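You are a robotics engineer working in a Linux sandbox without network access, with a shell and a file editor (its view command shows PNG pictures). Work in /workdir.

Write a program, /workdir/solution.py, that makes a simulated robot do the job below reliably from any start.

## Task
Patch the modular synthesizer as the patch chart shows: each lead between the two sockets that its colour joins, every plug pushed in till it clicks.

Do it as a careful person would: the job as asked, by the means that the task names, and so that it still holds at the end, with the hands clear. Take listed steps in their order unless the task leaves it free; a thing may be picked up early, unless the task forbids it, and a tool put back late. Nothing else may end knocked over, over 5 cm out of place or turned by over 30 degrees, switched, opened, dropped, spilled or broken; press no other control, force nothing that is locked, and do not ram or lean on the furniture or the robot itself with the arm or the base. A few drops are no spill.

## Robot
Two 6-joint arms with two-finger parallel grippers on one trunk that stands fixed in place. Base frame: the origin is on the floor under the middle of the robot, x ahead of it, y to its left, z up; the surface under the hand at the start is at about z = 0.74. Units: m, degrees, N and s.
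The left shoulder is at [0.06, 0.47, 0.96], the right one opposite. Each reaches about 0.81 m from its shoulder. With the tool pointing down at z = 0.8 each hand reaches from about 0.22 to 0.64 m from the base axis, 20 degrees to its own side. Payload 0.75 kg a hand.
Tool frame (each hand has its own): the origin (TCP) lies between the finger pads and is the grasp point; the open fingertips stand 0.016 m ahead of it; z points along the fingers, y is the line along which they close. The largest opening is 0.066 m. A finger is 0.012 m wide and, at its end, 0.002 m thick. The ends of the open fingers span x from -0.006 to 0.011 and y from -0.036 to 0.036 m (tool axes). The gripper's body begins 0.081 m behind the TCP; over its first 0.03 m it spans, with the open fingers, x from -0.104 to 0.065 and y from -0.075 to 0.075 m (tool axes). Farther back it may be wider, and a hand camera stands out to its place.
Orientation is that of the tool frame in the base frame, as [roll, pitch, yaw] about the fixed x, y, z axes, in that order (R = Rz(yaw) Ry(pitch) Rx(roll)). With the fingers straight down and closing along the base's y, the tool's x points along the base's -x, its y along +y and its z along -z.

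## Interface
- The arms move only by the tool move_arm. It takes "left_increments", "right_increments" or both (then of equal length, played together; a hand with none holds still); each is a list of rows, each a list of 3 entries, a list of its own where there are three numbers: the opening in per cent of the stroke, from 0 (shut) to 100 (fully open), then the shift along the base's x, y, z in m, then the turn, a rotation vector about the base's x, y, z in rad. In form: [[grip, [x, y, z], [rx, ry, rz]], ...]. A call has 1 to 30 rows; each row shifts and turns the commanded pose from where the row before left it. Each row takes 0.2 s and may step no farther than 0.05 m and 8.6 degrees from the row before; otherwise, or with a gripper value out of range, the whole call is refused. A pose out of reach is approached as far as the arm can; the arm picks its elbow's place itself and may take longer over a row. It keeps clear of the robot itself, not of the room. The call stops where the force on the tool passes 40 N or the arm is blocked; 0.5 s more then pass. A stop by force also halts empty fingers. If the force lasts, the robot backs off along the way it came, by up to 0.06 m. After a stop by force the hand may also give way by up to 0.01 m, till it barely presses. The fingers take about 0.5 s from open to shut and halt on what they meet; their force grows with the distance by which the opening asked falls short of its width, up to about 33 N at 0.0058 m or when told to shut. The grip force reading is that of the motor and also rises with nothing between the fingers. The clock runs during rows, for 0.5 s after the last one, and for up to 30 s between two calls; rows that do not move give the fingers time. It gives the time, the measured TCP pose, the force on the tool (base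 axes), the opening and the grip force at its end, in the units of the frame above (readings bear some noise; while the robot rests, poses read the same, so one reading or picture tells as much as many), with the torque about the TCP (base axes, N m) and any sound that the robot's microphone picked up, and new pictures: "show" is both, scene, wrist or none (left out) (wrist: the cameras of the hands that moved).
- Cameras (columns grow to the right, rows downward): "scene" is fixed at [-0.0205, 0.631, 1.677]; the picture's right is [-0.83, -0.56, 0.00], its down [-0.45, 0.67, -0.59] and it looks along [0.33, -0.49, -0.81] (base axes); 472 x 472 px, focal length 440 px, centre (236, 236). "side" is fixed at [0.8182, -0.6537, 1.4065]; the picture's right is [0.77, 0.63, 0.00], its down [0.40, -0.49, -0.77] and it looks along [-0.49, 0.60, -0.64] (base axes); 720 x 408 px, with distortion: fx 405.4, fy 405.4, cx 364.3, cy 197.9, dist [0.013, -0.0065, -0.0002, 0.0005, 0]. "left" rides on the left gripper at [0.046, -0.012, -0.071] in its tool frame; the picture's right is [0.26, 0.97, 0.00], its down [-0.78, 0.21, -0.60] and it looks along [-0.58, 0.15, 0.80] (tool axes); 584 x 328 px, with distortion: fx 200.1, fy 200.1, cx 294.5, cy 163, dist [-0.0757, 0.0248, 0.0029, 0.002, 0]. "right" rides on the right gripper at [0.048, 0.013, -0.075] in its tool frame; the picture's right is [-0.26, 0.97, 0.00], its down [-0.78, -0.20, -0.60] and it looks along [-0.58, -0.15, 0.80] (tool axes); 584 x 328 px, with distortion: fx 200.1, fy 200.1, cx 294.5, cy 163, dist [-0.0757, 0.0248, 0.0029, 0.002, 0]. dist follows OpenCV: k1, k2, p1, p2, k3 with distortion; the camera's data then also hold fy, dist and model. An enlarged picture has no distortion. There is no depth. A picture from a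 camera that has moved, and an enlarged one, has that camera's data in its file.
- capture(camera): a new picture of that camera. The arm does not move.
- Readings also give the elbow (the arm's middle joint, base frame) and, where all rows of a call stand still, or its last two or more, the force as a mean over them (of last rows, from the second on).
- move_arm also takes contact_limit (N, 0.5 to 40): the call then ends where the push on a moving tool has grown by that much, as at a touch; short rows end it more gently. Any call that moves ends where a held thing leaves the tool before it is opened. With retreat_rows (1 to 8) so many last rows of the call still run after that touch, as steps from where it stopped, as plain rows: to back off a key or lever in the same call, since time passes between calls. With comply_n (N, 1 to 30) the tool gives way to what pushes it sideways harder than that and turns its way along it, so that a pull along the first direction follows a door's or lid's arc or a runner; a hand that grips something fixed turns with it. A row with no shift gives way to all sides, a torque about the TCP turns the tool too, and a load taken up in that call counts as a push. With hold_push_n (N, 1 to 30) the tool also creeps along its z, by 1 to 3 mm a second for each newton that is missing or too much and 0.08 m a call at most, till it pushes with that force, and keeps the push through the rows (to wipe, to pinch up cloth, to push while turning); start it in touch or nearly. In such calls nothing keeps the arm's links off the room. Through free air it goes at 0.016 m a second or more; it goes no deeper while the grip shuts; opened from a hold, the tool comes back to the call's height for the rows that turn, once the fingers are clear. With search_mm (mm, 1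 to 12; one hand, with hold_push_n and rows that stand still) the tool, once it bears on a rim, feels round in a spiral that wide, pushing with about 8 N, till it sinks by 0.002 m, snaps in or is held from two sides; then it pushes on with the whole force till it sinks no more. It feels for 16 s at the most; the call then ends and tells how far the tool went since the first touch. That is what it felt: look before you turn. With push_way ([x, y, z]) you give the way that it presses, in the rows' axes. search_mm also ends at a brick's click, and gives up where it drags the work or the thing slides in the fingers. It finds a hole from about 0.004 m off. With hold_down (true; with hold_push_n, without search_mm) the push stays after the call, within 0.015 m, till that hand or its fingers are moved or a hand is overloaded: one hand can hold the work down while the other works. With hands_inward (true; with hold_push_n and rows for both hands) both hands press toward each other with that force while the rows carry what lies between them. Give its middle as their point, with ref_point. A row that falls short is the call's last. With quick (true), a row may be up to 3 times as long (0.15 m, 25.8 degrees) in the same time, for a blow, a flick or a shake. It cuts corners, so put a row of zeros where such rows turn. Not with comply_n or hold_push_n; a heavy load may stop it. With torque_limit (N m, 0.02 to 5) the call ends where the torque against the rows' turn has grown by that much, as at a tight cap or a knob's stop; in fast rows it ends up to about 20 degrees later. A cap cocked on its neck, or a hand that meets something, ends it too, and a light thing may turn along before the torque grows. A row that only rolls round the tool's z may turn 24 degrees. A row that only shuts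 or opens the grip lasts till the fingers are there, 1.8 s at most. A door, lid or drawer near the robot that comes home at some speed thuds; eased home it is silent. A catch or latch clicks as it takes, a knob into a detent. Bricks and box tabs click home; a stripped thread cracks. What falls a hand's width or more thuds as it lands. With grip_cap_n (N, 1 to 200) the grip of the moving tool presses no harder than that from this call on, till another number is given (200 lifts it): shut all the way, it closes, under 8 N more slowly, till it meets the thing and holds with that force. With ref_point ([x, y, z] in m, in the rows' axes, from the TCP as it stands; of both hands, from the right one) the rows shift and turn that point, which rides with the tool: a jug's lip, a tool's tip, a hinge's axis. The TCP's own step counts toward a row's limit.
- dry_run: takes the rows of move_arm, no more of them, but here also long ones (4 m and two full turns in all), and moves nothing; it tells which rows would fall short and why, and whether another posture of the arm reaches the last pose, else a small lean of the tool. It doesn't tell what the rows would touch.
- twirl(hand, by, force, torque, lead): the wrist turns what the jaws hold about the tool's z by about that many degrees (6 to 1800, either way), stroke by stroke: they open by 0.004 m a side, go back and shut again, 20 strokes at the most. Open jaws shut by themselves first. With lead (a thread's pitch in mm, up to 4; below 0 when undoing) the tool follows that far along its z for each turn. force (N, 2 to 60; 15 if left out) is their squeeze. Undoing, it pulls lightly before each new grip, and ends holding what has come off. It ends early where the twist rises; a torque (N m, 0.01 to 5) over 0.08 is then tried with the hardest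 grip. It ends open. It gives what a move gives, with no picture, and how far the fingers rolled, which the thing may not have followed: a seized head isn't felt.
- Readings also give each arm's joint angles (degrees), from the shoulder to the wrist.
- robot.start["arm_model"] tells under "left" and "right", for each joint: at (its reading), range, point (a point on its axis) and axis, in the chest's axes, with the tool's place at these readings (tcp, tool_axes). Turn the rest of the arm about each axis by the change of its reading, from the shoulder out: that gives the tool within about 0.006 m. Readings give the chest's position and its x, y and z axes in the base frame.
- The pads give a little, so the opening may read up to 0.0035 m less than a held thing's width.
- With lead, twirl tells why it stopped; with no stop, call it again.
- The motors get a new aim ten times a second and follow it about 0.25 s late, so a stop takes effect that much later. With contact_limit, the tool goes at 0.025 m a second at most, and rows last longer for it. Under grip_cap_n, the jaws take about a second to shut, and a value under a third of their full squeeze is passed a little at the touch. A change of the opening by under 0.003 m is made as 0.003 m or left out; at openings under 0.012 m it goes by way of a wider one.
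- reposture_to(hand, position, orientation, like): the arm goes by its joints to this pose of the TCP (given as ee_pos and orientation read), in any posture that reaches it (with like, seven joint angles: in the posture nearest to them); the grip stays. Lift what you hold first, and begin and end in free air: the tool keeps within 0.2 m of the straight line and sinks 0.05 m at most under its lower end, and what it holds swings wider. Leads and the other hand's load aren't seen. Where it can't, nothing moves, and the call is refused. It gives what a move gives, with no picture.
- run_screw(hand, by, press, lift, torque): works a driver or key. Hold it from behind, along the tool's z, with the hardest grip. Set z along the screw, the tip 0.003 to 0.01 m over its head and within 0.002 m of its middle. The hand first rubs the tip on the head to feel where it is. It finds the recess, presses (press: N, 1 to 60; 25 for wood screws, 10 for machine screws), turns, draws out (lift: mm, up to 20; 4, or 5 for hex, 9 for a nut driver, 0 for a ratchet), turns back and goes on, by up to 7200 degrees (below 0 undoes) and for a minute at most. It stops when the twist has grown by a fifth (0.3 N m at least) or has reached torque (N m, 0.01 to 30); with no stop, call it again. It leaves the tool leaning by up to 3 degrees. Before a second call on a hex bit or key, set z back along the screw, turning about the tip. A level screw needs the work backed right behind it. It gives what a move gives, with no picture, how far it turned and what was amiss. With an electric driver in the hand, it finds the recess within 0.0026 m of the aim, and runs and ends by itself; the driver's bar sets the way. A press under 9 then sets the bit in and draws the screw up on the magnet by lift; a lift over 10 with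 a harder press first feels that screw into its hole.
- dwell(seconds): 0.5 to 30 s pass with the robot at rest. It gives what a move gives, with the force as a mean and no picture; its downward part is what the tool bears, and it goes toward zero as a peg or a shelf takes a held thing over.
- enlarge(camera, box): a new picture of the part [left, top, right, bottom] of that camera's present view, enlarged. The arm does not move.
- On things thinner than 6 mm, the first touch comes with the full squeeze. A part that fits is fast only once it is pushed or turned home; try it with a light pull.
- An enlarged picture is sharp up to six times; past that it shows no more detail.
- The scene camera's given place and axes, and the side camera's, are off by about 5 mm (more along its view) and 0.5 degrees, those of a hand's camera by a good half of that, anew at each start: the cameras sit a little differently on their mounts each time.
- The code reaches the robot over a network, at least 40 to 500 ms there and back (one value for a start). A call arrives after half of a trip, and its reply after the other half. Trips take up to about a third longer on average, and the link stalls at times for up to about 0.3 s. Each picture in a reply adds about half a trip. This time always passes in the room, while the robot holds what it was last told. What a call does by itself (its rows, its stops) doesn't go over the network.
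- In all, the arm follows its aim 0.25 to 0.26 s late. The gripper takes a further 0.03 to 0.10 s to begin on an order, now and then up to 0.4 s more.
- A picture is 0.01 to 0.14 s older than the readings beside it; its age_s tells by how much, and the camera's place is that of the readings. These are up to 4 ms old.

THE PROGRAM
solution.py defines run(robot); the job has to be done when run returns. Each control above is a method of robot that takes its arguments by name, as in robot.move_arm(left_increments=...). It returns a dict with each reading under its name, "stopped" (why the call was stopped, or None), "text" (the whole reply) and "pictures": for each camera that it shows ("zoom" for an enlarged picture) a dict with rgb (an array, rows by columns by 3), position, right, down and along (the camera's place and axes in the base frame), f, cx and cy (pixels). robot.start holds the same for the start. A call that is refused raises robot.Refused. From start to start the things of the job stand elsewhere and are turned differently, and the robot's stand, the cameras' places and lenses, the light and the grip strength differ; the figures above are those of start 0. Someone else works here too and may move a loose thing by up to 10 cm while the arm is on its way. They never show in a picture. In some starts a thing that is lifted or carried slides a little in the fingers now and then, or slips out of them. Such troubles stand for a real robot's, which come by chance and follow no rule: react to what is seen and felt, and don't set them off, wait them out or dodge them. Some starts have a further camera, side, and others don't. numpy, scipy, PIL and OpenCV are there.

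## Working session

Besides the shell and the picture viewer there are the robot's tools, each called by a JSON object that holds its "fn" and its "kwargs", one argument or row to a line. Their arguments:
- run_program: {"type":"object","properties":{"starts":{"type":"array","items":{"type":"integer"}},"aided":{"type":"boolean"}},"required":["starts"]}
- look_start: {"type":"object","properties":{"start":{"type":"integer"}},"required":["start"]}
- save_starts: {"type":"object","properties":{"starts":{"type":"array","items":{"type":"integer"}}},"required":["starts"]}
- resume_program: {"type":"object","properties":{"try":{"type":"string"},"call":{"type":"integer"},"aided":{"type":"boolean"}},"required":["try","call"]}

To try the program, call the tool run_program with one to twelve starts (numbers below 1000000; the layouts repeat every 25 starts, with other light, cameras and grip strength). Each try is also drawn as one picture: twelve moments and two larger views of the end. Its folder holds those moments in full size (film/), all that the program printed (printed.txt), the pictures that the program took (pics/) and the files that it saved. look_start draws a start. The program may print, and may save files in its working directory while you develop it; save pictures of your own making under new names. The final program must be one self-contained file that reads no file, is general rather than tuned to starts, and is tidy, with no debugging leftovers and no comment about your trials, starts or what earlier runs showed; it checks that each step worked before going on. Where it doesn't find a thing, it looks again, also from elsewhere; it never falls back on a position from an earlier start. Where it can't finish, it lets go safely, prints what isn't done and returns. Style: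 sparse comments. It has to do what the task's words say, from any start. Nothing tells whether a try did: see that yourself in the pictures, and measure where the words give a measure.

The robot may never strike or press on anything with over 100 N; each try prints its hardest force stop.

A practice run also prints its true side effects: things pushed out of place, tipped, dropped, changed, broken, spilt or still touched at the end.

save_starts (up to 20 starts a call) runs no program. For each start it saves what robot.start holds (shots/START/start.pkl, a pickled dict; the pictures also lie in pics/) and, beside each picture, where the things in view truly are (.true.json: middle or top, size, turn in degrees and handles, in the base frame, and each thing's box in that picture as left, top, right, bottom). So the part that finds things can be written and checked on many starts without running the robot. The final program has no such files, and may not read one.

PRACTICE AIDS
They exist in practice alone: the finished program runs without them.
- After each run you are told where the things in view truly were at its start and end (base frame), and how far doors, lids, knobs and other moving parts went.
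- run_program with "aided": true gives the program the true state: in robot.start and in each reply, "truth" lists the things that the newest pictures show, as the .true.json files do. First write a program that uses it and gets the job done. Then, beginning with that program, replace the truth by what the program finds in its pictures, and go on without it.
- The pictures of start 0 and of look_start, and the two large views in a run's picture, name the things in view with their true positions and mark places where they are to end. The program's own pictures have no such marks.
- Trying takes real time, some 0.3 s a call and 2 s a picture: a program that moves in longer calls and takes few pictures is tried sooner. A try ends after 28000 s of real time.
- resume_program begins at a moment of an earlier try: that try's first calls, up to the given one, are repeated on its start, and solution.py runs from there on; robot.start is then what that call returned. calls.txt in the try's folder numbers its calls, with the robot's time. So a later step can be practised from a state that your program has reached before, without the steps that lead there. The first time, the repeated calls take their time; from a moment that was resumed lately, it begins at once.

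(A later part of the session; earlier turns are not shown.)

```bash
cd /workdir; cat src/e_rig.py
```

```text
# ---------------------------------------------------------------- moving and looking

STAND_FRONT, STAND_TOP = 0.19, 0.835
# How far plugged cables arch beyond their sockets, and the pull that tells of a caught one.
LOOP, GUARD = np.array([0.12, 0.12, 0.105]), 7


class Rig:
    """The two arms and what they have to keep clear of."""

    def __init__(self, robot):
        self.robot = robot
        self.left, self.right = self.arms = [Arm(robot.start, side) for side in ('left', 'right')]
        self.panel = pose([0.48, 0, 0.8])
        self.chart = None
        self.seated = {}
        self.colour = None
        self.clicks, self.time = 0, 0

    @property
    def table(self):
        return place(self.panel)[2] - PANEL_HEIGHT

    def other(self, arm):
        return self.right if arm is self.left else self.left

    def call(self, name, **arguments):
        try:
            reply = getattr(self.robot, name)(**arguments)
        except self.robot.Refused as refusal:
            raise Failed('%s was refused: %s' % (name, refusal))
        self.clicks += any('snap' in line or 'click' in line for line in reply['text'].split('\n') if line.startswith('heard'))
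        if 'left_ee_pos' in reply:
            self.time = reply['time']
            for arm in self.arms:
                arm.read(reply)
        return reply

    def room(self, points, without=None):
        """Distance from points to the table, the synthesizer with its knobs and plugs, the chart and the robot's stand."""
        local = (points - place(self.panel)) @ self.panel[:3, :3]
        gap = np.minimum(points[..., 2] - self.table, box_distance(local, CASE_LOW, CASE_HIGH))
        posts = [(knob, 0.011, 0.017) for knob in KNOBS]
        posts += [(SOCKETS[key], BARREL_RADIUS, 0.052) for key in self.seated if key != without]
        near = gap < 0.11
        close, least = local[near], gap[near]
        for foot, radius, height in posts:
            aside = np.hypot(close[:, 0] - foot[0], close[:, 1] - foot[1]) - radius
            above = close[:, 2] - height
            least = np.minimum(least, np.hypot(over(aside), over(above)) + np.minimum(np.maximum(aside, above), 0))
        gap[near] = least
        stand = np.hypot(over(points[..., 0] - STAND_FRONT), over(points[..., 2] - STAND_TOP))
        return np.minimum.reduce([gap, stand, self.chart_distance(points)])

    def chart_distance(self, points):
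        sheet = pose([0.55, 0, self.table]) @ ry(-CHART_LEAN) if self.chart is None else self.chart
        local = (points - place(sheet)) @ sheet[:3, :3]
        return box_distance(local, np.array([-0.2, -CHART_HALF_WIDTH, -0.25]), np.array([CHART_HEIGHT, CHART_HALF_WIDTH, 0.003]))

    def body(self, arm, joints, opening=None, hold=None):
        points, radii = arm.balls(joints, arm.opening if opening is None else opening)
        radii = radii + np.minimum(0.3 * radii, 0.006)
        if hold is not None:
            points = np.concatenate([points, apply(arm.forward(joints) @ hold, PLUG_BALLS[:, :3])], -2)
            radii = np.r_[radii, PLUG_BALLS[:, 3]]
        return points, radii

    def clearance(self, body, against=None, without=None):
        points, radii = body
        gap = (self.room(points, without) - radii).min(-1)
        return gap if against is None else np.minimum(gap, apart(body, against))

    def headroom(self, body):
        """Distance from a body to the space through which the plugged cables arch."""
        points, radii = body
        sockets = np.array([SOCKETS[key] for key in self.seated] or [-Z])
        local = (points - place(self.panel)) @ self.panel[:3, :3]
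        return (box_distance(local, sockets.min(0) - LOOP, sockets.max(0) + LOOP) - radii).min(-1)

    def standing(self, arm):
        return self.body(arm, arm.joints, hold=arm.hold)

    def drive(self, arm, commands, show='none', **options):
        commands = np.clip(commands, *JOINT_STOPS)
        rows = arm.rows(commands)
        for first in range(0, len(rows), 30):
            reply = self.call('move_arm', show=show if first + 30 >= len(rows) else 'none',
                              **{arm.side + '_increments': rows[first:first + 30]}, **options)
            if reply['stopped'] or 'out of reach' in reply['text']:
                for each in self.arms:
                    each.command, each.adrift = each.reading - sag(each.joints), True
                raise Stopped('the %s arm fell short: %s' % (arm.side, reply['stopped'] or 'out of reach'))
        arm.command = commands[-1]
        return reply

    def resync(self, arm):
        """Sets the commanded pose anew, since a stop leaves it unknown."""
        command, arm.adrift = np.clip(arm.reading - sag(arm.joints), *JOINT_STOPS), False
        tool = arm.forward(command)
        self.call('reposture_to', hand=arm.side, position=place(tool).tolist(), like=list(arm.angles),
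                  orientation=Rotation.from_matrix(tool[:3, :3]).as_euler('xyz', degrees=True).tolist())
        note('resync', arm.side, (arm.reading - sag(arm.joints) - command) / DEG) #dev
        arm.command = command

    def follow(self, arm, path, speed=0.2, **options):
        reply = self.drive(arm, arm.commands(path, speed), **options)
        note('   miss', arm.side, between(arm.forward(path[-1]), arm.tool)[:3] * 1000, (path[-1] - arm.joints) / DEG, arm.wrench[:3]) #dev
        return reply

    def relax(self, arm):
        self.drive(arm, np.linspace(arm.command, arm.reading - sag(arm.joints), 5)[[1, 2, 3, 4, 4]])

    def glide(self, arm, tool, speed=0.08, **options):
        """A straight move of the tool."""
        start = arm.tool
        path = arm.solve(start @ nudge(np.linspace(0, 1, 21)[1:, None] * between(start, tool)))
        if path[:, 2].min() < 8 * DEG or abs(np.diff(np.vstack([arm.joints, path]), axis=0)).max() > 0.5:
            raise Unreachable('a straight move is out of reach')
        return self.follow(arm, path, speed, **options)

    def settle(self, arm, tool, tolerance):
        miss = between(arm.tool, tool)
        if norm(miss[:3]) > tolerance or norm(miss[3:]) > 1.5 * DEG:
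            self.glide(arm, tool, 0.05)

    def guarded(self, move, arm, goal):
        """Whether a move got through with no cable holding the hand back; friction stops it too, but not twice in a place."""
        stop = np.zeros(3)
        for _ in range(8):
            try:
                move(arm, goal, contact_limit=GUARD)
                return True
            except Stopped:
                note('guard', arm.side, place(arm.tool) * 1000, arm.wrench[:3]) #dev
                if norm(place(arm.tool) - stop) < 0.015:
                    break
                stop = place(arm.tool)
        return False

    def set_grip(self, arm, opening):
        arm.grip = opening
        self.drive(arm, np.array([arm.command] * 2))

    def other_end(self, arm=None):
        """Where the lead in work is plugged in or held, other than by this arm; None if nowhere."""
        plugs = [each.tool @ each.hold for each in self.arms if each is not arm and each.hold is not None]
        plugs += [self.seat(key) for key, colour in self.seated.items() if colour == self.colour]
        return boot(plugs[0]) if plugs else None

    def seat(self, key):
        return self.panel @ pose(SOCKETS[key] + BARREL_END * Z) @ ry(np.pi)

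    def route(self, arm, goal):
        start, against, tether = arm.joints, self.standing(self.other(arm)), self.other_end(arm)
        opening = max(arm.opening, arm.grip)

        def paths(bends, count):
            t = np.linspace(0, 1, count + 1)[1:, None]
            return (start + t * (goal - start) + 3 * t * (1 - t) ** 2 * bends[..., None, :6]
                    + 3 * t * t * (1 - t) * bends[..., None, 6:])

        def gaps(joints):
            body = self.body(arm, joints, opening, arm.hold)
            return vec(self.clearance(body, against), self.headroom(body))

        ends = np.minimum(gaps(np.array([start, goal])), 0.035)
        share = np.linspace(0, 1, 21)[1:, None]
        span = max(abs(goal - start).max(), 0.02) * 0.08
        wanted = np.minimum(0.035, np.minimum(ends[0] + share * span, ends[1] + (1 - share) * span)) - 0.002
        allowed = max(arm.strain(start), arm.strain(goal)) + 0.01

        def faults(bends):
            joints = paths(bends, 20)
            out = over(wanted - gaps(joints)).max(-2) @ [1, 0.4] + 0.1 * over(arm.strain(joints) - allowed).max(-1)
            if tether is not None and arm.hold is not None:
                reach = norm(boot(arm.forward(joints) @ arm.hold) - tether)
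                out += over(reach - np.maximum(reach[..., [0, -1]].max(-1, keepdims=True), LEASH)).max(-1) * 0.3
            return out

        bends = np.zeros(12)
        if faults(bends) > 0.004:
            bends, _ = minimise(lambda b: 100 * faults(b) + 0.3 * norm(b * np.tile([1, 1, 1, 0.4, 0.4, 0.2], 2)),
                                bends, np.full(12, 0.7), rounds=12, size=50, first=150)
            if gaps(paths(bends, 40))[:, 0].min() < min(ends[:, 0].min(), 0.004) - 0.004:
                raise Unreachable('no free way for the %s arm' % arm.side)
        return paths(bends, 40)

    def travel(self, arm, goal, **options):
        if arm.adrift:
            self.resync(arm)
        return self.follow(arm, self.route(arm, goal), 0.2 if arm.hold is None else 0.15, **options)

    def view(self, arm, reply=None):
        reply = reply or self.call('capture', camera=arm.side)
        return View(reply['pictures'][arm.side], arm.tool @ arm.mount, arm.cast)

    def zoom(self, arm, points, margin):
        """An enlarged picture from a hand's camera that takes in the points."""
        camera, lens = arm.tool @ arm.mount, arm.lens
        pixels = np.nan_to_num(lens.project(np.reshape(points, (-1, 3)), camera))
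        pad = lens.f[0] * margin / norm(np.reshape(points, (-1, 3)) - place(camera)).min()
        half = np.minimum(np.maximum(np.ptp(pixels, axis=0) / 2 + pad, lens.size / 12), lens.size / 2 - 1)
        middle = np.clip((pixels.min(0) + pixels.max(0)) / 2, half, lens.size - 1 - half)
        box = np.r_[middle - half, middle + half].round().astype(int).tolist()
        return View(self.call('enlarge', camera=arm.side, box=box)['pictures']['zoom'], camera, arm.cast)

    def viewpoint(self, arm, point, distance, azimuth=None, tilt=25 * DEG, roll=0.0, aim=-13 * DEG):
        """Joint angles from which the hand's camera sees a point, the tool about as azimuth, tilt and roll say."""
        if azimuth is None:
            azimuth = np.arctan2(*(point - arm.shoulder)[1::-1])
        wish, against = np.array([azimuth, tilt, roll, distance]), self.standing(self.other(arm))

        def joints(x):
            return arm.solve(pose(point) @ rz(x[..., 0]) @ ry(np.pi - x[..., 1]) @ rz(x[..., 2])
                             @ pose(-place(arm.mount) - x[..., 3:] * vec(np.sin(aim), 0, np.cos(aim))))

        def cost(x):
            q = joints(x)
            body = self.body(arm, q, max(arm.opening, arm.grip), arm.hold)
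            return (30 * arm.strain(q) + 300 * over(0.025 - self.clearance(body, against)) + 50 * over(0.02 - self.headroom(body))
                    + (((x - wish) * [1, 1.5, 0.7, 8]) ** 2).sum(-1))

        best, _ = minimise(cost, wish, [1.2, 0.7, 1.5, 0.6 * distance], rounds=8, size=100, first=400)
        if arm.strain(joints(best)) > 0.02:
            raise Unreachable('no view for the %s hand' % arm.side)
        return joints(best)

    def look(self, arm, point, distance, **wish):
        return self.view(arm, self.travel(arm, self.viewpoint(arm, point, distance, **wish), show='wrist'))

    def park(self, arm):
        goal = arm.solve(pose(arm.shoulder + [0.3, -0.04 * arm.sign, 0]) @ ry(np.pi))
        if abs(goal - arm.joints).max() > 0.05:
            self.travel(arm, goal)

    def level(self, view, camera):
        """The panel's pose on the table, from a camera's pose in its frame."""
        panel = view.pose @ inv(camera)
        ray = place(panel) - place(view.pose)
        middle = place(panel) + ray * (place(self.panel)[2] - place(panel)[2]) / ray[2]
        return pose(middle) @ rz(np.arctan2(panel[1, 0], panel[0, 0]))

    def glimpse(self):
        """A rough place of the panel, from the fixed camera."""
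        picture = self.call('capture', camera='scene')['pictures']['scene']
        view = View(picture, camera_pose(picture))
        sighting = sight_panel(view, self.panel)
        if sighting:
            self.panel = self.level(view, sighting[0])

    def panel_moved(self, arm, view):
        """Whether the synthesizer has left its place; if so, it is found again."""
        rings = find_rings(view, self.panel, (0.08, 0.17))
        note('rings', len(rings), (norm(RINGS[:, None] - rings).min(0) < 0.004).sum()) #dev
        if (norm(RINGS[:, None] - rings).min(0) < 0.004).sum() > max(1, len(rings) / 2):
            return False
        for distance in (0.24, 0.3):
            view = self.look(arm, place(self.panel), distance)
            sighting = sight_panel(view, self.panel)
            if sighting:
                panel = self.level(view, sighting[0])
                if norm(apply(panel, RINGS) - apply(self.panel, RINGS)).max() > 0.004:
                    self.panel = panel
                    return True
                break
        return False

    def read_chart(self):
        point, marks = np.array([0.76, place(self.panel)[1], self.table + 0.1]), {}
        for arm, distance, tilt, aside in ((self.left, 0.5, 45, 0), (self.right, 0.42, 35, 0), (self.left, 0.38, 25, 0.15),
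                                           (self.right, 0.45, 45, -0.15), (self.left, 0.33, 30, 0), (self.right, 0.33, 15, 0)):
            arm.grip = 0.012
            view = self.look(arm, point + aside * Y * (self.chart is None), distance, tilt=tilt * DEG, aim=-14 * DEG)
            chart = find_chart(view, self.table)
            if chart is not None:
                self.chart, point = chart, apply(chart, CHART_DOTS[:len(RINGS)]).mean(0)
                marks.update(read_chart(view, chart))
            self.park(arm)
            patch = {colour: [key for key in marks if marks[key] == colour] for colour in COLOURS}
            note('chart', None if chart is None else place(chart), patch) #dev
            if all(len(keys) == 2 for keys in patch.values()):
                return patch
            marks = {key: colour for key, colour in marks.items() if len(patch[colour]) <= 2}
        raise Failed('the chart could not be read')

    def calibrate(self):
        for arm in self.arms:
            self.park(arm)
        self.glimpse()
        calibration = Calibration(self.arms, self.panel)
        for arm in self.arms:
            for shift in ([0.45, 0.03, -0.06], [0.5, 0.1, -0.08], [0.4, -0.05, -0.04]):
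                tool = pose(arm.shoulder + np.multiply(shift, [1, arm.sign, 1])) @ ry(190 * DEG)
                picture = self.travel(arm, arm.solve(tool), show='wrist')['pictures'][arm.side]
                arm.cast = colour_cast(picture['rgb'])
                edges = finger_edges(View(picture, arm.given_mount), arm.opening)
                if edges and len(edges[0]) > 45:
                    calibration.edges.append((arm, *edges))
                    break
            calibration.solve()
            arm.grip, seen = 0.012, 0
            for aside, distance, swing, tilt, roll in SURVEY:
                point = apply(self.panel, [[-0.02, aside * arm.sign, 0]])[0]
                azimuth = np.arctan2(*(point - arm.shoulder)[1::-1]) + swing * DEG * arm.sign
                view = self.look(arm, point, distance, azimuth=azimuth, tilt=tilt * DEG, roll=roll * DEG * arm.sign)
                sighting = sight_panel(view, self.panel, 6 if seen > 1 else 8)
                if sighting and (seen < 2 or norm(place(self.panel @ sighting[0]) - place(view.pose)) < 0.015):
                    calibration.sightings.append((arm, arm.reading, *sighting))
                    self.panel, seen = calibration.solve(), seen + 1
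                if seen == 7:
                    break
            if seen < 4:
                raise Failed('the panel was not found')
            self.park(arm)


# Views of the panel: place along it, distance, and the tool's swing, tilt and roll.
SURVEY = [(0, 0.33, 0, 25, 0), (0, 0.27, 0, 35, 50), (0.04, 0.2, 25, 30, -50), (0.04, 0.22, 0, 25, -130),
          (0, 0.19, 0, 30, 0), (0.05, 0.2, -25, 20, 90), (0, 0.21, -10, 35, 140), (0, 0.38, 0, 30, 20), (0.05, 0.25, 15, 15, 0),
          (0, 0.25, -15, 35, -30), (-0.03, 0.28, 0, 45, 30), (0.03, 0.18, 10, 30, 40)]


def bulk(body):
    """A body without its fingers."""
    return body[0][..., 2 * len(FINGER_BALLS):, :], body[1][2 * len(FINGER_BALLS):]


def apart(body, other):
    (a, a_radii), (b, b_radii) = body, other
    squares = dot(a, a)[..., :, None] + dot(b, b)[..., None, :] - 2 * a @ np.swapaxes(b, -1, -2)
    return (np.sqrt(over(squares)) - a_radii[:, None] - b_radii).min((-1, -2))
```

```bash
cd /workdir; cat src/g_hand.py
```

```text
# ---------------------------------------------------------------- handling plugs

PAD = 0.0037
# Places along a plug where the fingers close on it.
PIN_GRIP, BARREL_GRIP, REAR_GRIP = 0.034, -0.004, -0.009
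# Ever wider searches for a held plug: their spread, their handicap, and the score that ends the searching.
SLIPS = [(np.full(5, 1.5), 0, np.inf), (np.full(5, 3.0), 0.1, 1.45), ([2.5, 2, 2.5, 2, 4.3], 0.15, np.inf)]
SURE_IN_HAND = 0.9


def grasp(angle, along, depth):
    """A plug's pose in the tool's frame: its angle to the fingers, where on it they close, and where in them it lies."""
    return pose(vec(PAD, 0, depth)) @ ry(angle) @ pose(vec(0, 0, -along))


def grip_place(hold):
    return dot([PAD, 0, 0.008] - place(hold), axis(hold))


def grip_angle(hold):
    return np.arctan2(hold[0, 2], hold[2, 2])


def squared(hold):
    """A hold as the shut fingers make it: midway between them and parallel to them."""
    return pose(place(hold) * [1, 0, 1]) @ ry(grip_angle(hold))


def by_pin(hold):
    return grip_place(hold) > BARREL_END


def from_behind(hold):
    return 8 * DEG < grip_angle(hold) < 52 * DEG and grip_place(hold) < 0.008 and norm(np.cross(
        [PAD, 0, 0.006] - place(hold), axis(hold))) < 0.007


def fits(opening, hold):
    """Whether the fingers' opening is that of this grip."""
    return 0.0035 < opening < 0.0065 if by_pin(hold) else 0.0115 < opening < 0.0155


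def nearest_roll(plug, hold, tool):
    """The pose nearest to the tool's that holds the plug so."""
    tools = plug @ rz(np.linspace(-np.pi, np.pi, 1441)) @ inv(hold)
    return tools[norm(between(tool, tools)[:, 3:]).argmin()]


def posed(x):
    """A plug's pose from its place, heading and slope."""
    return pose(x[..., :3]) @ rz(x[..., 3]) @ ry(np.pi / 2 + x[..., 4])


def dangling(tool, hold):
    """Soft cost of a hand's attitude: from behind, the cable has to hang away from the camera."""
    if from_behind(hold):
        return 5 * axis(tool, 1)[..., 2] ** 2 + 3 * over(-axis(tool, 0)[..., 2])
    return 2 * over(axis(tool)[..., 2] + 0.3)


class Handler(Finder):
    def ready_place(self, arm):
        """Where this arm passes a plug on: high enough for the cable to hang clear of the sockets."""
        return apply(self.panel, [[-0.1, 0.1 * arm.sign, 0.21]])[0]

    def stretch(self, arm, plugs):
        """How far poses of an arm's plug would overdraw its lead."""
        tether = self.other_end(arm)
        return 0 if tether is None else over(norm(boot(plugs) - tether) - LEASH)

    def clutter(self, view, plug):
        """Places around a plug where a cable or another plug lies."""
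        points = place(plug) + vec(*np.mgrid[-0.06:0.06:0.0014, -0.06:0.06:0.0014], -0.004).reshape(-1, 3)
        points = points[rod_distance(points, *ends(plug)) < 0.022]
        points = points[sample(coloured(view), view.project(points)) > 0.5]
        return points[~hidden(view, points, plug, 0.002)]

    def plan_pick(self, arm, plug, pin_first=True, clutter=np.zeros((0, 3))):
        against = self.standing(self.other(arm))

        def tools(x):
            return plug @ rz(x[..., 0]) @ inv(grasp(x[..., 1], x[..., 3], x[..., 2]))

        def cost(x, along, opening):
            tool = tools(x)
            q, before = arm.solve(tool), arm.solve(tool @ pose(-0.045 * Z))
            gap = self.clearance(self.body(arm, q, opening), against)
            local = abs(apply(inv(tool), clutter) - [PAD, 0, 0])
            caught = ((local[..., 0] < 0.008) & (local[..., 1] < opening / 2 + 0.004)).sum(-1)
            return (arm.awkward(q) + 30 * arm.strain(before) + 2000 * over(-gap) + 8 * axis(tool, 1)[..., 2] ** 2
                    + 0.5 * (x[..., 1] + 80 * DEG) ** 2 + 300 * over(x[..., 2] - 0.012) + 30 * abs(x[..., 2] - 0.004)
                    + 0.1 * ((x[..., 3] - along) / 0.004) ** 4 + np.minimum(0.06 * caught, 1.5 + 0.01 * caught))

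        pin, barrel = [(PIN_GRIP, 0.022), (PIN_GRIP, 0.014)], [(REAR_GRIP, 0.027), (REAR_GRIP, 0.022)]
        options = []
        for (along, opening), penalty in zip(pin + barrel if pin_first else barrel + pin, (0, 0.3, 1.5, 1.8)):
            if not options or min(options)[0] > penalty + 0.3:
                best, value = minimise(lambda x: cost(x, along, opening), [0, -75 * DEG, 0.009, along],
                                       [np.pi, 50 * DEG, 0.005, 0.004], size=200, first=1000)
                options.append((value + penalty, opening, best))
        value, opening, best = min(options)
        note('   pick plan', arm.side, best[:2] / DEG, best[2:] * 1000, opening, value, len(clutter), arm.solve(tools(best)) / DEG) #dev
        return value, tools(best), opening

    def pick(self, arm, plug, pin_first):
        value, tool, opening = self.plan_pick(arm, plug, pin_first)
        for _ in range(3):
            if value > 10:
                raise Failed('the %s plug cannot be reached' % self.colour)
            arm.grip = 0.045
            self.travel(arm, arm.solve(tool @ pose(-0.045 * Z)))
            view = self.zoom(arm, ends(plug), 0.025)
            plug, score = self.locate(view, self.colour, place(plug))
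            if score < 0.7:
                raise Failed('the %s plug is not where it was' % self.colour)
            value, tool, opening = self.plan_pick(arm, plug, pin_first, self.clutter(view, plug))
            note('close', place(plug) * 1000, self.table * 1000, axis(plug), score, 'plan', value, opening * 1000) #dev
            miss = between(arm.tool, tool @ pose(-0.045 * Z))
            if value < 10 and norm(miss[:3]) < 0.035 and norm(miss[3:]) < 25 * DEG:
                break
        else:
            raise Failed('no steady view of the %s plug' % self.colour)
        arm.grip = opening
        self.glide(arm, tool @ pose(-0.016 * Z))
        self.settle(arm, tool @ pose(-0.014 * Z), 0.0035)
        self.glide(arm, tool @ pose(0.001 * Z), 0.04)
        self.take(arm, plug)
        self.hints[self.colour] = [hint for hint in self.hints[self.colour] if norm(hint - place(plug)) > 0.02] or [place(plug)]
        self.glide(arm, pose(0.05 * Z) @ arm.tool)
        self.inspect(arm)

    def take(self, arm, plug):
        hold = inv(arm.tool) @ plug
        self.set_grip(arm, 0)
        note('gripped', arm.side, arm.opening * 1000, place(hold) * 1000) #dev
        if not fits(arm.opening, hold):
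            self.let_go(arm)
            raise Failed('the %s hand missed the plug' % arm.side)
        arm.hold = squared(hold)

    def let_go(self, arm):
        arm.hold = None
        self.set_grip(arm, 0.026)
        self.glide(arm, arm.tool @ pose(-0.05 * Z))

    def inspect(self, arm, also=np.zeros((0, 3))):
        """Measures where the plug lies in the fingers."""
        arm.unsure = True
        if not fits(arm.opening, arm.hold):
            raise Failed('the %s hand has lost its grip on the plug' % arm.side)
        model = slipped(arm.tool @ squared(arm.hold), grip_place(arm.hold))
        points = np.vstack([ends(arm.tool @ arm.hold), apply(arm.tool, [[-0.02, 0, 0.01], [0.02, 0, 0.01]]), also])
        for margin in (0.018, 0.04):
            view, best = self.zoom(arm, points, margin), -np.inf
            for spread, handicap, enough in SLIPS:
                plug, score = fit_plug(view, self.colour, model, spread, True)
                if score - handicap > best:
                    best, hold = score - handicap, inv(arm.tool) @ plug
                if best > enough:
                    break
            note('in hand', arm.side, place(hold) * 1000, float(grip_angle(hold) / DEG), 'along', grip_place(hold) * 1000, 'score', best, arm.opening * 1000) #dev
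            if best > SURE_IN_HAND and fits(arm.opening, hold):
                arm.hold, arm.unsure = hold, False
                return view
        raise Failed('the plug was not seen in the %s hand' % arm.side)

    def plan_carry(self, arm, home, slope=0.0, more=lambda plugs, body: 0):
        """Joint angles that bring the held plug's boot near a place; more adds to the cost of a pose."""
        against = self.standing(self.other(arm))

        def joints(x):
            return arm.solve(posed(x) @ rz(x[..., 5]) @ inv(arm.hold))

        def cost(x):
            q = joints(x)
            body = self.body(arm, q, hold=arm.hold)
            return (arm.awkward(q) + 200 * over(0.04 - self.clearance(body, against)) + 40 * over(0.02 - self.headroom(body))
                    + dangling(arm.forward(q), arm.hold) + 0.2 * x[..., 3] ** 2 + (x[..., 4] - slope) ** 2
                    + 60 * norm((boot(posed(x)) - home) * [1, 1, 2]) ** 2 + 60 * self.stretch(arm, posed(x)) + more(posed(x), body))

        best, value = minimise(cost, np.r_[home, 0, slope, 0], [0.08, 0.1, 0.06, 1.5, 0.6, np.pi], size=150, first=800)
        note('carry', arm.side, home * 1000, (boot(posed(best)) - home) * 1000, best[3:] / DEG, value, joints(best) / DEG) #dev
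        return joints(best)

    def lift(self, arm, height, slope=0.0):
        """Draws the held plug straight up, so that its cable slides out from under and off other things."""
        home = np.r_[boot(arm.tool @ arm.hold)[:2], self.table + height]
        if not self.guarded(self.travel, arm, self.plan_carry(arm, home, slope)):
            arm.unsure = True
            raise Failed('the %s lead is caught' % self.colour)

    def clear_place(self, arm, view):
        """Bare table beside the synthesizer, within a lead's reach of where its plugs are passed on."""
        points = vec(*np.mgrid[0.33:0.6:0.003, -0.7:0.7:0.003], self.table + 0.004)
        others = np.max([colour_map(view, colour) for colour in COLOURS if colour != self.colour], 0)
        litter = blur(sample(others, view.project(points)) + 0.02 * ~view.shows(points), 9)
        way = (points - self.ready_place(arm))[..., :2]
        cost = (30 * litter + 100 * (norm(way) - 0.3) ** 2 + 30 * (points[..., 0] - 0.43) ** 2 + 10 * (arm.sign * way[..., 1] < 0)
                + 40 * over(0.12 - np.minimum(self.case_distance(points), self.chart_distance(points))))
        note('clear place', points.reshape(-1, 3)[cost.argmin()] * 1000, cost.min(), litter.ravel()[cost.argmin()] * 30) #dev
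        return points.reshape(-1, 3)[cost.argmin()]

    def hoist(self, arm, view):
        """Lifts the whole lead off the table and lowers its loose plug onto a clear place."""
        length = CORD + TIP - BOOT_END
        self.lift(arm, length + 0.05, -45 * DEG)
        snap(self, place(arm.tool) - 0.25 * Z, 0.4) #dev
        self.hints[self.colour] = [self.clear_place(arm, view)]
        self.inspect(arm)
        self.travel(arm, self.plan_carry(arm, self.hints[self.colour][0] + (length - 0.01) * Z, -45 * DEG))

    def put_down(self, arm):
        """Lays the plug on the table, where a hand can get at its pin."""
        home = np.array([0.44, place(self.panel)[1] + 0.32 * arm.sign, self.table + BARREL_RADIUS])
        tether, against = self.other_end(arm), self.standing(self.other(arm))
        if tether is None and self.hints[self.colour]:
            tether = self.hints[self.colour][-1]

        def tools(x):
            return posed(x) @ rz(x[..., 5]) @ inv(arm.hold)

        def cost(x):
            q, plug = arm.solve(tools(x)), ends(posed(x))
            gap = self.clearance(self.body(arm, q, 0.026, arm.hold), against)
            out = arm.awkward(q) + 2000 * over(0.002 - gap) + 100 * (x[..., 2] - self.table) + 10 * norm(x[..., :3] - home) ** 2
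            out += 60 * (over([0.025, 0.08] - self.case_distance(plug)) + over([0.28, 0.33] - plug[..., 0])).max(-1)
            out += 0.15 * x[..., 3] ** 2 + 2 * axis(tools(x), 1)[..., 2] ** 2
            return out if tether is None else out + 100 * over(norm(plug[..., 0, :] - tether) - LEASH)

        best, value = minimise(cost, np.r_[home + [0, -0.25 * arm.sign, 0.02], 0, 0.4, 0], [0.15, 0.42, 0.025, 2, 0.7, np.pi],
                               rounds=20, first=3000)
        note('put down', arm.side, best[:3] * 1000, best[3:] / DEG, value) #dev
        self.travel(arm, arm.solve(pose(0.1 * Z) @ tools(best)))
        self.glide(arm, tools(best), 0.06)
        self.hints[self.colour].append(best[:3])
        self.let_go(arm)

    def plan_handover(self, giver, hold):
        taker, home = self.other(giver), self.ready_place(giver)

        def joints(x):
            tools = (giver, posed(x) @ rz(x[..., 5]) @ inv(giver.hold)), (taker, posed(x) @ rz(x[..., 6]) @ inv(hold))
            return [arm.solve(tool @ pose(-back * Z)) for arm, tool in tools for back in (0, 0.045)]

        def cost(x):
            give, after, take, before = joints(x)
            a, b = self.body(giver, give, 0.022), self.body(taker, take, 0.032)
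            eye = place(taker.forward(before) @ taker.mount)
            sight = np.linspace(eye, x[..., :3], 6, axis=-2)[..., :5, :], np.full(5, 0.008)
            out = giver.awkward(give) + taker.awkward(take) + 30 * taker.strain(before) + 10 * giver.strain(after)
            out += 200 * (over(0.03 - self.clearance(a)) + over(0.03 - self.clearance(b)) + over(0.012 - apart(a, b)))
            out += 40 * (over(0.028 - np.minimum(apart(bulk(a), b), apart(a, bulk(b)))) + over(-apart(sight, a)))
            out += 40 * (over(0.02 - np.minimum(self.headroom(a), self.headroom(b))) + self.stretch(giver, posed(x)))
            out += dangling(giver.forward(give), giver.hold) + dangling(taker.forward(take), hold)
            out += 0.3 * x[..., 3] ** 2 + 2 * (x[..., 4] - 0.35) ** 2 + 30 * norm((x[..., :3] - home) * [1, 1, 2]) ** 2
            # So that the turn toward the socket leaves the cable on the giver's side.
            return out + from_behind(hold) * over(-taker.sign * take[..., 5])

        best, value = minimise(cost, np.r_[home, 0, 0.35, 0, np.pi],
                               [0.06, 0.08, 0.04, 1, 0.4, np.pi, 0.5 if from_behind(hold) else np.pi], rounds=18, size=150, first=1000)
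        note('handover plan', (best[:3] - home) * 1000, best[3:] / DEG, value, joints(best)[0] / DEG, joints(best)[2] / DEG) #dev
        return value, joints(best)

    def hand_over(self, giver, hold):
        taker = self.other(giver)
        value, (give, _, take, before) = self.plan_handover(giver, hold)
        if value > 2.5:
            giver.unsure = True
            raise Failed('the plug cannot be passed on as the %s hand holds it' % giver.side)
        if apart(self.body(giver, give, hold=giver.hold), self.standing(taker)) < 0.03:
            self.park(taker)
        planned = giver.hold
        self.travel(giver, give)
        self.inspect(giver)
        if norm(ends(giver.hold) - ends(planned)).max() > 0.012:
            return
        taker.grip = 0.04
        self.travel(taker, before)
        plug = giver.tool @ giver.hold
        seen, score = fit_plug(self.zoom(taker, ends(plug), 0.02), self.colour, near(plug), [0.005, 0.005, 0.005, 0.08, 0.08], True)
        note('taker sees', between(plug, seen)[:3] * 1000, between(plug, seen)[3:] / DEG, score) #dev
        if score > SURE_IN_HAND:
            plug = seen
        else:
            self.inspect(giver)
            plug = giver.tool @ giver.hold
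        tool = nearest_roll(plug, hold, taker.forward(take))
        taker.grip = 0.03
        self.glide(taker, tool @ pose(-0.025 * Z))
        self.glide(taker, tool, 0.05)
        self.settle(taker, tool, 0.0025)
        snap(self, place(plug) - 0.1 * Z, 0.35) #dev
        self.take(taker, plug)
        self.let_go(giver)
        self.inspect(taker)
```

```bash
cd /workdir; cat src/h_job.py
```

```text
# ---------------------------------------------------------------- the job

# Rising pushes on a plug, with the fingers on its barrel and behind it.
BARREL_FORCES, SHOULDER_FORCES = (7, 12, 17, 20, 23, 25), (6, 14, 20, 25, 29, 32)
MOST_TROUBLES, MOST_TIME = 6, 3600


def shoulder_hold(angle):
    """The fingers shut on the boot, their tips against the back of the barrel."""
    return pose([0.0075, 0, 0.0163]) @ ry(angle) @ pose(0.0183 * Z)


def behind_hold(angle):
    return grasp(angle, BARREL_GRIP, 0.004)


def backed(tool, height):
    """A pose on the way between a socket and the free space over the cables."""
    return pose(0.45 * height * Z) @ tool @ pose(-0.6 * height * Z)


def depth(key):
    """Sockets that are far from the robot and from the panel's sides come first, so that no hand reaches over plugs."""
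    return SOCKETS[key][0] - 0.8 * abs(SOCKETS[key][1])


class Job(Handler):
    def __init__(self, robot):
        super().__init__(robot)
        self.patch, self.unclicked, self.mate_sought = {}, set(), False

    def plan_insert(self, arm, key, holds=behind_hold):
        """Cost, tool's pose and grip angle for a plug that is home; holds gives the grip for an angle."""
        ring = place(self.seat(key)) - BARREL_END * Z
        others = np.array([place(self.seat(each)) + z * Z for each in self.seated if each != key for z in (0, 0.02, 0.04)] + [Z]) - ring

        def tools(x):
            return self.seat(key) @ rz(x[..., 0]) @ inv(holds(x[..., 1]))

        def cost(x):
            tool = tools(x)
            q, before = arm.solve(tool), arm.solve(backed(tool, 0.19))
            gap = self.clearance(self.body(arm, q, 0.024), without=key)
            sight = unit(place(tool @ arm.mount) + 0.044 * Z - ring)[..., None, :]
            blocked = over(0.018 - np.where(dot(others, sight) > 0, norm(np.cross(others, sight)), 1)).max(-1)
            return (arm.awkward(q) + arm.awkward(before) + 300 * over(0.004 - gap) + 40 * blocked
                    + 8 * (x[..., 1] - 25 * DEG) ** 2 + 30 * over(abs(x[..., 1] - 30 * DEG) - 13 * DEG))

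        best, value = minimise(cost, [0, 33 * DEG], [np.pi, 15 * DEG], rounds=8, size=100, first=500)
        note('insert plan', arm.side, key, best / DEG, value, arm.solve(tools(best)) / DEG) #dev
        return value, tools(best), grip_angle(holds(best[1]))

    def stand_by(self, arm, key, tool):
        """Brings the second plug of a lead within its reach of the socket, out of the other hand's way."""
        other, socket = self.other(arm), boot(self.seat(key))
        bodies = [self.body(other, other.solve(backed(tool, height)), 0.03, other.hold) for height in (0, 0.1, 0.19)]
        self.travel(arm, self.plan_carry(arm, socket + [-0.04, 0.2 * arm.sign, 0.15], more=lambda plugs, body: (
            sum(100 * over(0.05 - apart(body, each)) for each in bodies)
            + 60 * over(norm(boot(plugs) - socket) - LEASH + 0.02))))

    def line_up(self, arm, key):
        """The tool's pose with its plug home in the socket, from a picture of both; also the ring's pose and the picture."""
        ring = self.panel @ pose(SOCKETS[key])
        view = self.inspect(arm, [place(ring)])
        if not from_behind(arm.hold):
            raise Failed('the plug has slipped in the fingers')
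        seen, share = centre_ring(view, ring, arm.tool @ arm.hold)
        note('ring', place(inv(ring) @ seen) * 1000, share, 'tip', apply(inv(seen), ends(arm.tool @ arm.hold))[1] * 1000) #dev
        ring = seen if share > 0.3 else ring
        return nearest_roll(ring @ pose(BARREL_END * Z) @ ry(np.pi), arm.hold, arm.tool), ring, view

    def press(self, arm, home, force, sway, advance=0.003):
        """Pushes straight down while rocking the plug, so that no side load jams it; gives the way left to home."""
        height = place(arm.tool - home)[2] - advance
        joints = arm.solve(pose(height * Z) @ home)
        friction = 0.8 * PLAY * np.sign(arm.solve(pose((height - 0.004) * Z) @ home) - joints) * [0, 1, 1, 0, 0, 0]
        turn, radius = np.arange(12) * np.pi / 4, sway * np.array([0.4, 0.8, 1, 1, 1, 1, 0.8, 0.6, 0.5, 0.4, 0.2, 0])
        commands = joints - arm.offset - sag(joints) + friction + arm.yielding(
            joints, vec(radius * np.cos(turn), radius * np.sin(turn), -force, 0, 0, 0))
        commands += np.outer(over(1 - np.arange(1, 13) / 3), arm.command - commands[-1])
        self.drive(arm, commands)
        note('press', force, (place(arm.tool) - place(home)) * 1000, arm.wrench[:3], self.clicks) #dev
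        return place(arm.tool - home)[2]

    def lower(self, arm, home, aside, height):
        """Sets the tip of the pin to a height over its ring."""
        self.glide(arm, pose(aside + (PIN_LENGTH + 0.006) * Z) @ home, 0.04)
        self.settle(arm, pose(aside + (PIN_LENGTH + 0.005) * Z) @ home, 0.0018)
        self.glide(arm, pose(aside + (PIN_LENGTH + height) * Z) @ home, 0.02)

    def sweep(self, arm, home, across, offset, stroke):
        """Shoves a cable off the ring with the pin, lest the barrel pinch it."""
        note('sweep', across, offset * 1000, stroke * 1000) #dev
        self.lower(arm, home, (offset - 0.0075) * across, 0.0003)
        self.glide(arm, pose(stroke * across + (PIN_LENGTH + 0.0003) * Z) @ home, 0.02)
        self.glide(arm, pose(0.014 * Z) @ arm.tool, 0.04)
        self.glide(arm, pose((PIN_LENGTH + 0.014) * Z) @ home, 0.04)

    def enter(self, arm, key):
        """Sets the pin into the socket; gives the tool's pose with the plug home."""
        error, strokes = np.zeros(3), [0.035, 0.025, 0.017]
        for _ in range(8):
            home, ring, view = self.line_up(arm, key)
            above = pose((PIN_LENGTH + 0.014) * Z - error) @ home
            if norm(ends(arm.tool @ arm.hold) - ends(above @ arm.hold)).max() > 0.007:
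                self.glide(arm, above, 0.04)
                home, ring, view = self.line_up(arm, key)
            home = pose(-error) @ home
            cable = cable_on(view, ring, arm.tool @ arm.hold)
            if cable and strokes:
                self.sweep(arm, home, *cable, strokes.pop())
                continue
            self.lower(arm, home, 0, -0.003)
            left = place(arm.tool - home)[2]
            note('down', (place(arm.tool) - place(home)) * 1000, arm.wrench[:3]) #dev
            for _ in range(3):
                before, left = left, self.press(arm, home, 2.5, 2, 0.004)
                if left < PIN_LENGTH - 0.006 or before - left < 0.001:
                    break
            if left < PIN_LENGTH - 0.006:
                return home
            # The tip rests on the ring, which tells its distance from the camera better than a picture does.
            self.relax(arm)
            _, ring, view = self.line_up(arm, key)
            sight = ends(arm.tool @ arm.hold)[1] + PIN_RADIUS * Z - place(view.pose)
            error = sight * ((place(ring) + PIN_RADIUS * Z - place(view.pose))[2] / sight[2] - 1)
            note('stalled', error * 1000) #dev
            error *= norm(error) < 0.004
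            self.glide(arm, pose(0.014 * Z) @ arm.tool, 0.04)
        raise Failed('the pin did not find its socket')

    def withdraw(self, arm):
        """Draws the open hand out from among the cables; it leans over to shed one that hangs on it."""
        start = arm.tool
        for lean in (0, 45 * DEG, -45 * DEG):
            if lean:
                self.glide(arm, backed(start, 0.03) @ rx(lean))
            if self.guarded(self.glide, arm, backed(start, 0.14) @ rx(lean)):
                return
        raise GiveUp('a cable is caught on the %s hand' % arm.side)

    def push_home(self, arm, key, home, forces):
        clicks = self.clicks
        try:
            for force in forces:
                if self.press(arm, home, force, 4) < -0.005 or self.clicks > clicks:
                    break
            low = place(arm.tool)[2] #dev
            self.relax(arm)
            note('rebound', (place(arm.tool)[2] - low) * 1000, force) #dev
        finally:
            if self.clicks > clicks:
                self.unclicked.discard(key)
            self.let_go(arm)
            self.withdraw(arm)
        snap(self, place(self.panel) + [-0.05, 0, 0.05], 0.3) #dev

    def insert(self, arm, key):
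        tool = self.plan_insert(arm, key, lambda _: arm.hold)[1]
        if self.other(arm).hold is None:
            self.park(self.other(arm))
        else:
            self.stand_by(self.other(arm), key, tool)
        above = arm.solve(backed(tool, 0.145))
        if self.panel_moved(arm, self.view(arm, self.travel(arm, above, show='wrist'))):
            return
        if abs(above - arm.joints).max() > 0.1:
            self.travel(arm, above)
        self.inspect(arm)
        if from_behind(arm.hold):
            self.glide(arm, pose((PIN_LENGTH + 0.014) * Z) @ nearest_roll(self.seat(key), arm.hold, tool))
            checkpoint(self) #dev
            home = self.enter(arm, key)
            self.seated[key] = self.colour
            self.unclicked.add(key)
            self.push_home(arm, key, home, BARREL_FORCES)

    def standing_plug(self, arm, key):
        """How far a plug stands out of its socket, with the picture's score."""
        view, seat = self.zoom(arm, ends(self.seat(key)), 0.025), self.seat(key)
        plug, score = fit_plug(view, self.seated[key], near(seat @ pose(-0.008 * Z)), [0.002, 0.002, 0.03, 0.05, 0.05], True)
        note('stands', key, place(inv(seat) @ plug) * 1000, score) #dev
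        return place(plug - seat)[2], score

    def unseat(self, key):
        self.hints[self.seated.pop(key)] = [place(self.seat(key))]
        self.unclicked.discard(key)

    def drive_home(self, key):
        """Pushes on the back of a plug that stands in its socket but has not clicked."""
        plans = [(*self.plan_insert(arm, key, shoulder_hold)[:2], arm) for arm in self.arms if arm.hold is None]
        _, home, arm = min(plans, key=lambda plan: plan[0])
        if self.other(arm).hold is None:
            self.park(self.other(arm))
        arm.grip = 0.03
        self.travel(arm, arm.solve(backed(home, 0.145)))
        self.glide(arm, backed(home, 0.055))
        height, score = self.standing_plug(arm, key)
        if score < 0.7 or height > PIN_LENGTH - 0.002:
            self.unseat(key)
            raise Failed('the plug does not stand in its socket')
        self.glide(arm, pose((max(height, 0) + 0.003) * Z) @ home, 0.04)
        self.settle(arm, pose((max(height, 0) + 0.003) * Z) @ home, 0.0015)
        self.set_grip(arm, 0)
        note('on boot', arm.opening * 1000) #dev
        self.push_home(arm, key, home, SHOULDER_FORCES)
        if key in self.unclicked:
            if abs(height) > 0.0015:
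                raise Failed('the plug did not click')
            self.unclicked.discard(key)

    def choose(self, keys, handy):
        """The plan, arm and socket to go on with; handy is the arm that can get the plug soonest."""
        plans = [(self.plan_insert(arm, key), arm, key) for key in keys for arm in self.arms]
        return min(plans, key=lambda plan: plan[0][0] + (plan[1] is not handy) - 5 * depth(plan[2]))

    def fetch(self, arms, keys, views):
        """Picks up a loose plug: by its pin for the other arm, by its barrel if it has to come back to this one."""
        plugs, view = self.find(arms, views)
        choices = [(self.plan_pick(arm, plug, clutter=self.clutter(view, plug))[0] + norm(place(plug) - arm.shoulder), arm, plug)
                   for arm in arms for plug in plugs]
        _, arm, plug = min(choices, key=lambda choice: choice[0])
        if self.other(arm).hold is None:
            self.park(self.other(arm))
        self.pick(arm, plug, self.choose(keys, self.other(arm))[1] is not arm)
        if self.other_end(arm) is None:
            self.mate_sought = False
            self.hoist(arm, view)
        else:
            self.lift(arm, 0.22)
            self.inspect(arm)

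    def step(self, keys):
        """Takes the lead in work one move nearer to its open sockets."""
        holders = sorted((arm for arm in self.arms if arm.hold is not None), key=lambda arm: not from_behind(arm.hold))
        if not holders:
            return self.fetch(self.arms, keys, 14)
        holder, other = holders[0], self.other(holders[0])
        if from_behind(holder.hold):
            values = {key: self.plan_insert(holder, key, lambda _: holder.hold)[0] for key in keys}
            key = min(keys, key=lambda key: values[key] - 5 * depth(key))
            if values[key] < 4:
                # The second plug is picked up before the first goes in and drags it out of reach.
                handy = any(other.sign * (hint - place(self.panel))[1] > 0 for hint in self.hints[self.colour])
                if len(keys) > 1 and other.hold is None and handy and not self.mate_sought:
                    self.mate_sought = True
                    return self.fetch([other], [each for each in keys if each != key], 6)
                return self.insert(holder, key)
        (_, _, angle), arm, _ = self.choose(keys, other if by_pin(holder.hold) else holder)
        if other.hold is not None:
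            self.put_down(other)
        elif arm is other and by_pin(holder.hold):
            self.hand_over(holder, behind_hold(angle))
        elif arm is holder and not by_pin(holder.hold):
            self.hand_over(holder, grasp(-80 * DEG, PIN_GRIP + 0.001, 0.008))
        else:
            self.put_down(holder)

    def recover(self, start_over):
        """Gets the hands out of contact, and empties those whose grip is in doubt."""
        for arm in self.arms:
            if arm.hold is not None and arm.opening < 0.0015:
                arm.hold = None
                self.hints[self.colour].append(place(arm.tool))
            if arm.hold is None and arm.grip < 0.01:
                self.set_grip(arm, 0.026)
            if self.clearance(self.standing(arm)) < 0.02:
                self.glide(arm, pose(0.05 * Z) @ arm.tool)
            if self.headroom(self.standing(arm)) < 0:
                self.guarded(self.glide, arm, backed(arm.tool, 0.09))
        for arm in self.arms:
            if arm.hold is not None and (start_over or arm.unsure):
                self.put_down(arm)

    def patch_lead(self, colour):
        self.colour, self.mate_sought, troubles, pending = colour, False, 0, False
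        for _ in range(24):
            if self.time > MOST_TIME:
                raise GiveUp('it takes too long')
            keys = [key for key in self.patch[colour] if key not in self.seated]
            loose = [key for key in self.patch[colour] if key in self.unclicked]
            try:
                if pending:
                    self.recover(troubles % 3 == 0)
                    pending = False
                if troubles >= MOST_TROUBLES or not keys + loose:
                    break
                checkpoint(self) #dev
                self.drive_home(loose[0]) if loose else self.step(keys)
            except Failed as trouble:
                print('%s lead: %s' % (colour, trouble))
                note('TROUBLE', trouble) #dev
                snap(self, place(self.panel), 0.5) #dev
                troubles, pending = troubles + 1, True
                if troubles > MOST_TROUBLES + 1:
                    break
        self.empty_hands()

    def empty_hands(self):
        for arm in self.arms:
            if arm.hold is not None:
                try:
                    self.put_down(arm)
                except Failed:
                    arm.hold = None
                    self.set_grip(arm, 0.026)

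    def review(self):
        """Looks whether each plug still stands home in its socket."""
        for arm in self.arms:
            self.park(self.other(arm))
            arm.grip, point = STROKE, apply(self.panel, [[-0.02, 0.05 * arm.sign, 0.02]])[0]
            for swing, tilt in ((0, 40), (-25, 25)):
                azimuth = np.arctan2(*(point - arm.shoulder)[1::-1]) + swing * DEG * arm.sign
                view = self.look(arm, point, 0.25, azimuth=azimuth, tilt=tilt * DEG)
                rings = find_rings(view, self.panel, (0.08, 0.17))
                note('review', [key for key in SOCKETS if len(rings) and norm(rings - SOCKETS[key]).min() < 0.003]) #dev
                for key in [key for key in self.seated if SOCKETS[key][1] * arm.sign > -0.01]:
                    self.standing_plug(arm, key)

    def missing(self):
        return [colour for colour, keys in self.patch.items() if any(key not in self.seated or key in self.unclicked for key in keys)]

    def work(self):
        self.calibrate()
        self.patch = self.read_chart()
        for _ in range(2):
            for colour in sorted(self.missing(), key=lambda colour: sorted(-depth(key) for key in self.patch[colour])):
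                self.patch_lead(colour)
            self.review()
            if not self.missing():
                break

    def finish(self):
        self.empty_hands()
        for arm in self.arms:
            self.park(arm)


def run(robot):
    job = Job(robot)
    for stage in (job.work, job.finish):
        try:
            stage()
        except (Failed, GiveUp) as trouble:
            print('Stopped: %s.' % trouble)
    missing = job.missing() if job.patch else list(COLOURS)
    print('Not patched: %s.' % ', '.join(missing) if missing else 'All leads are patched.')
```

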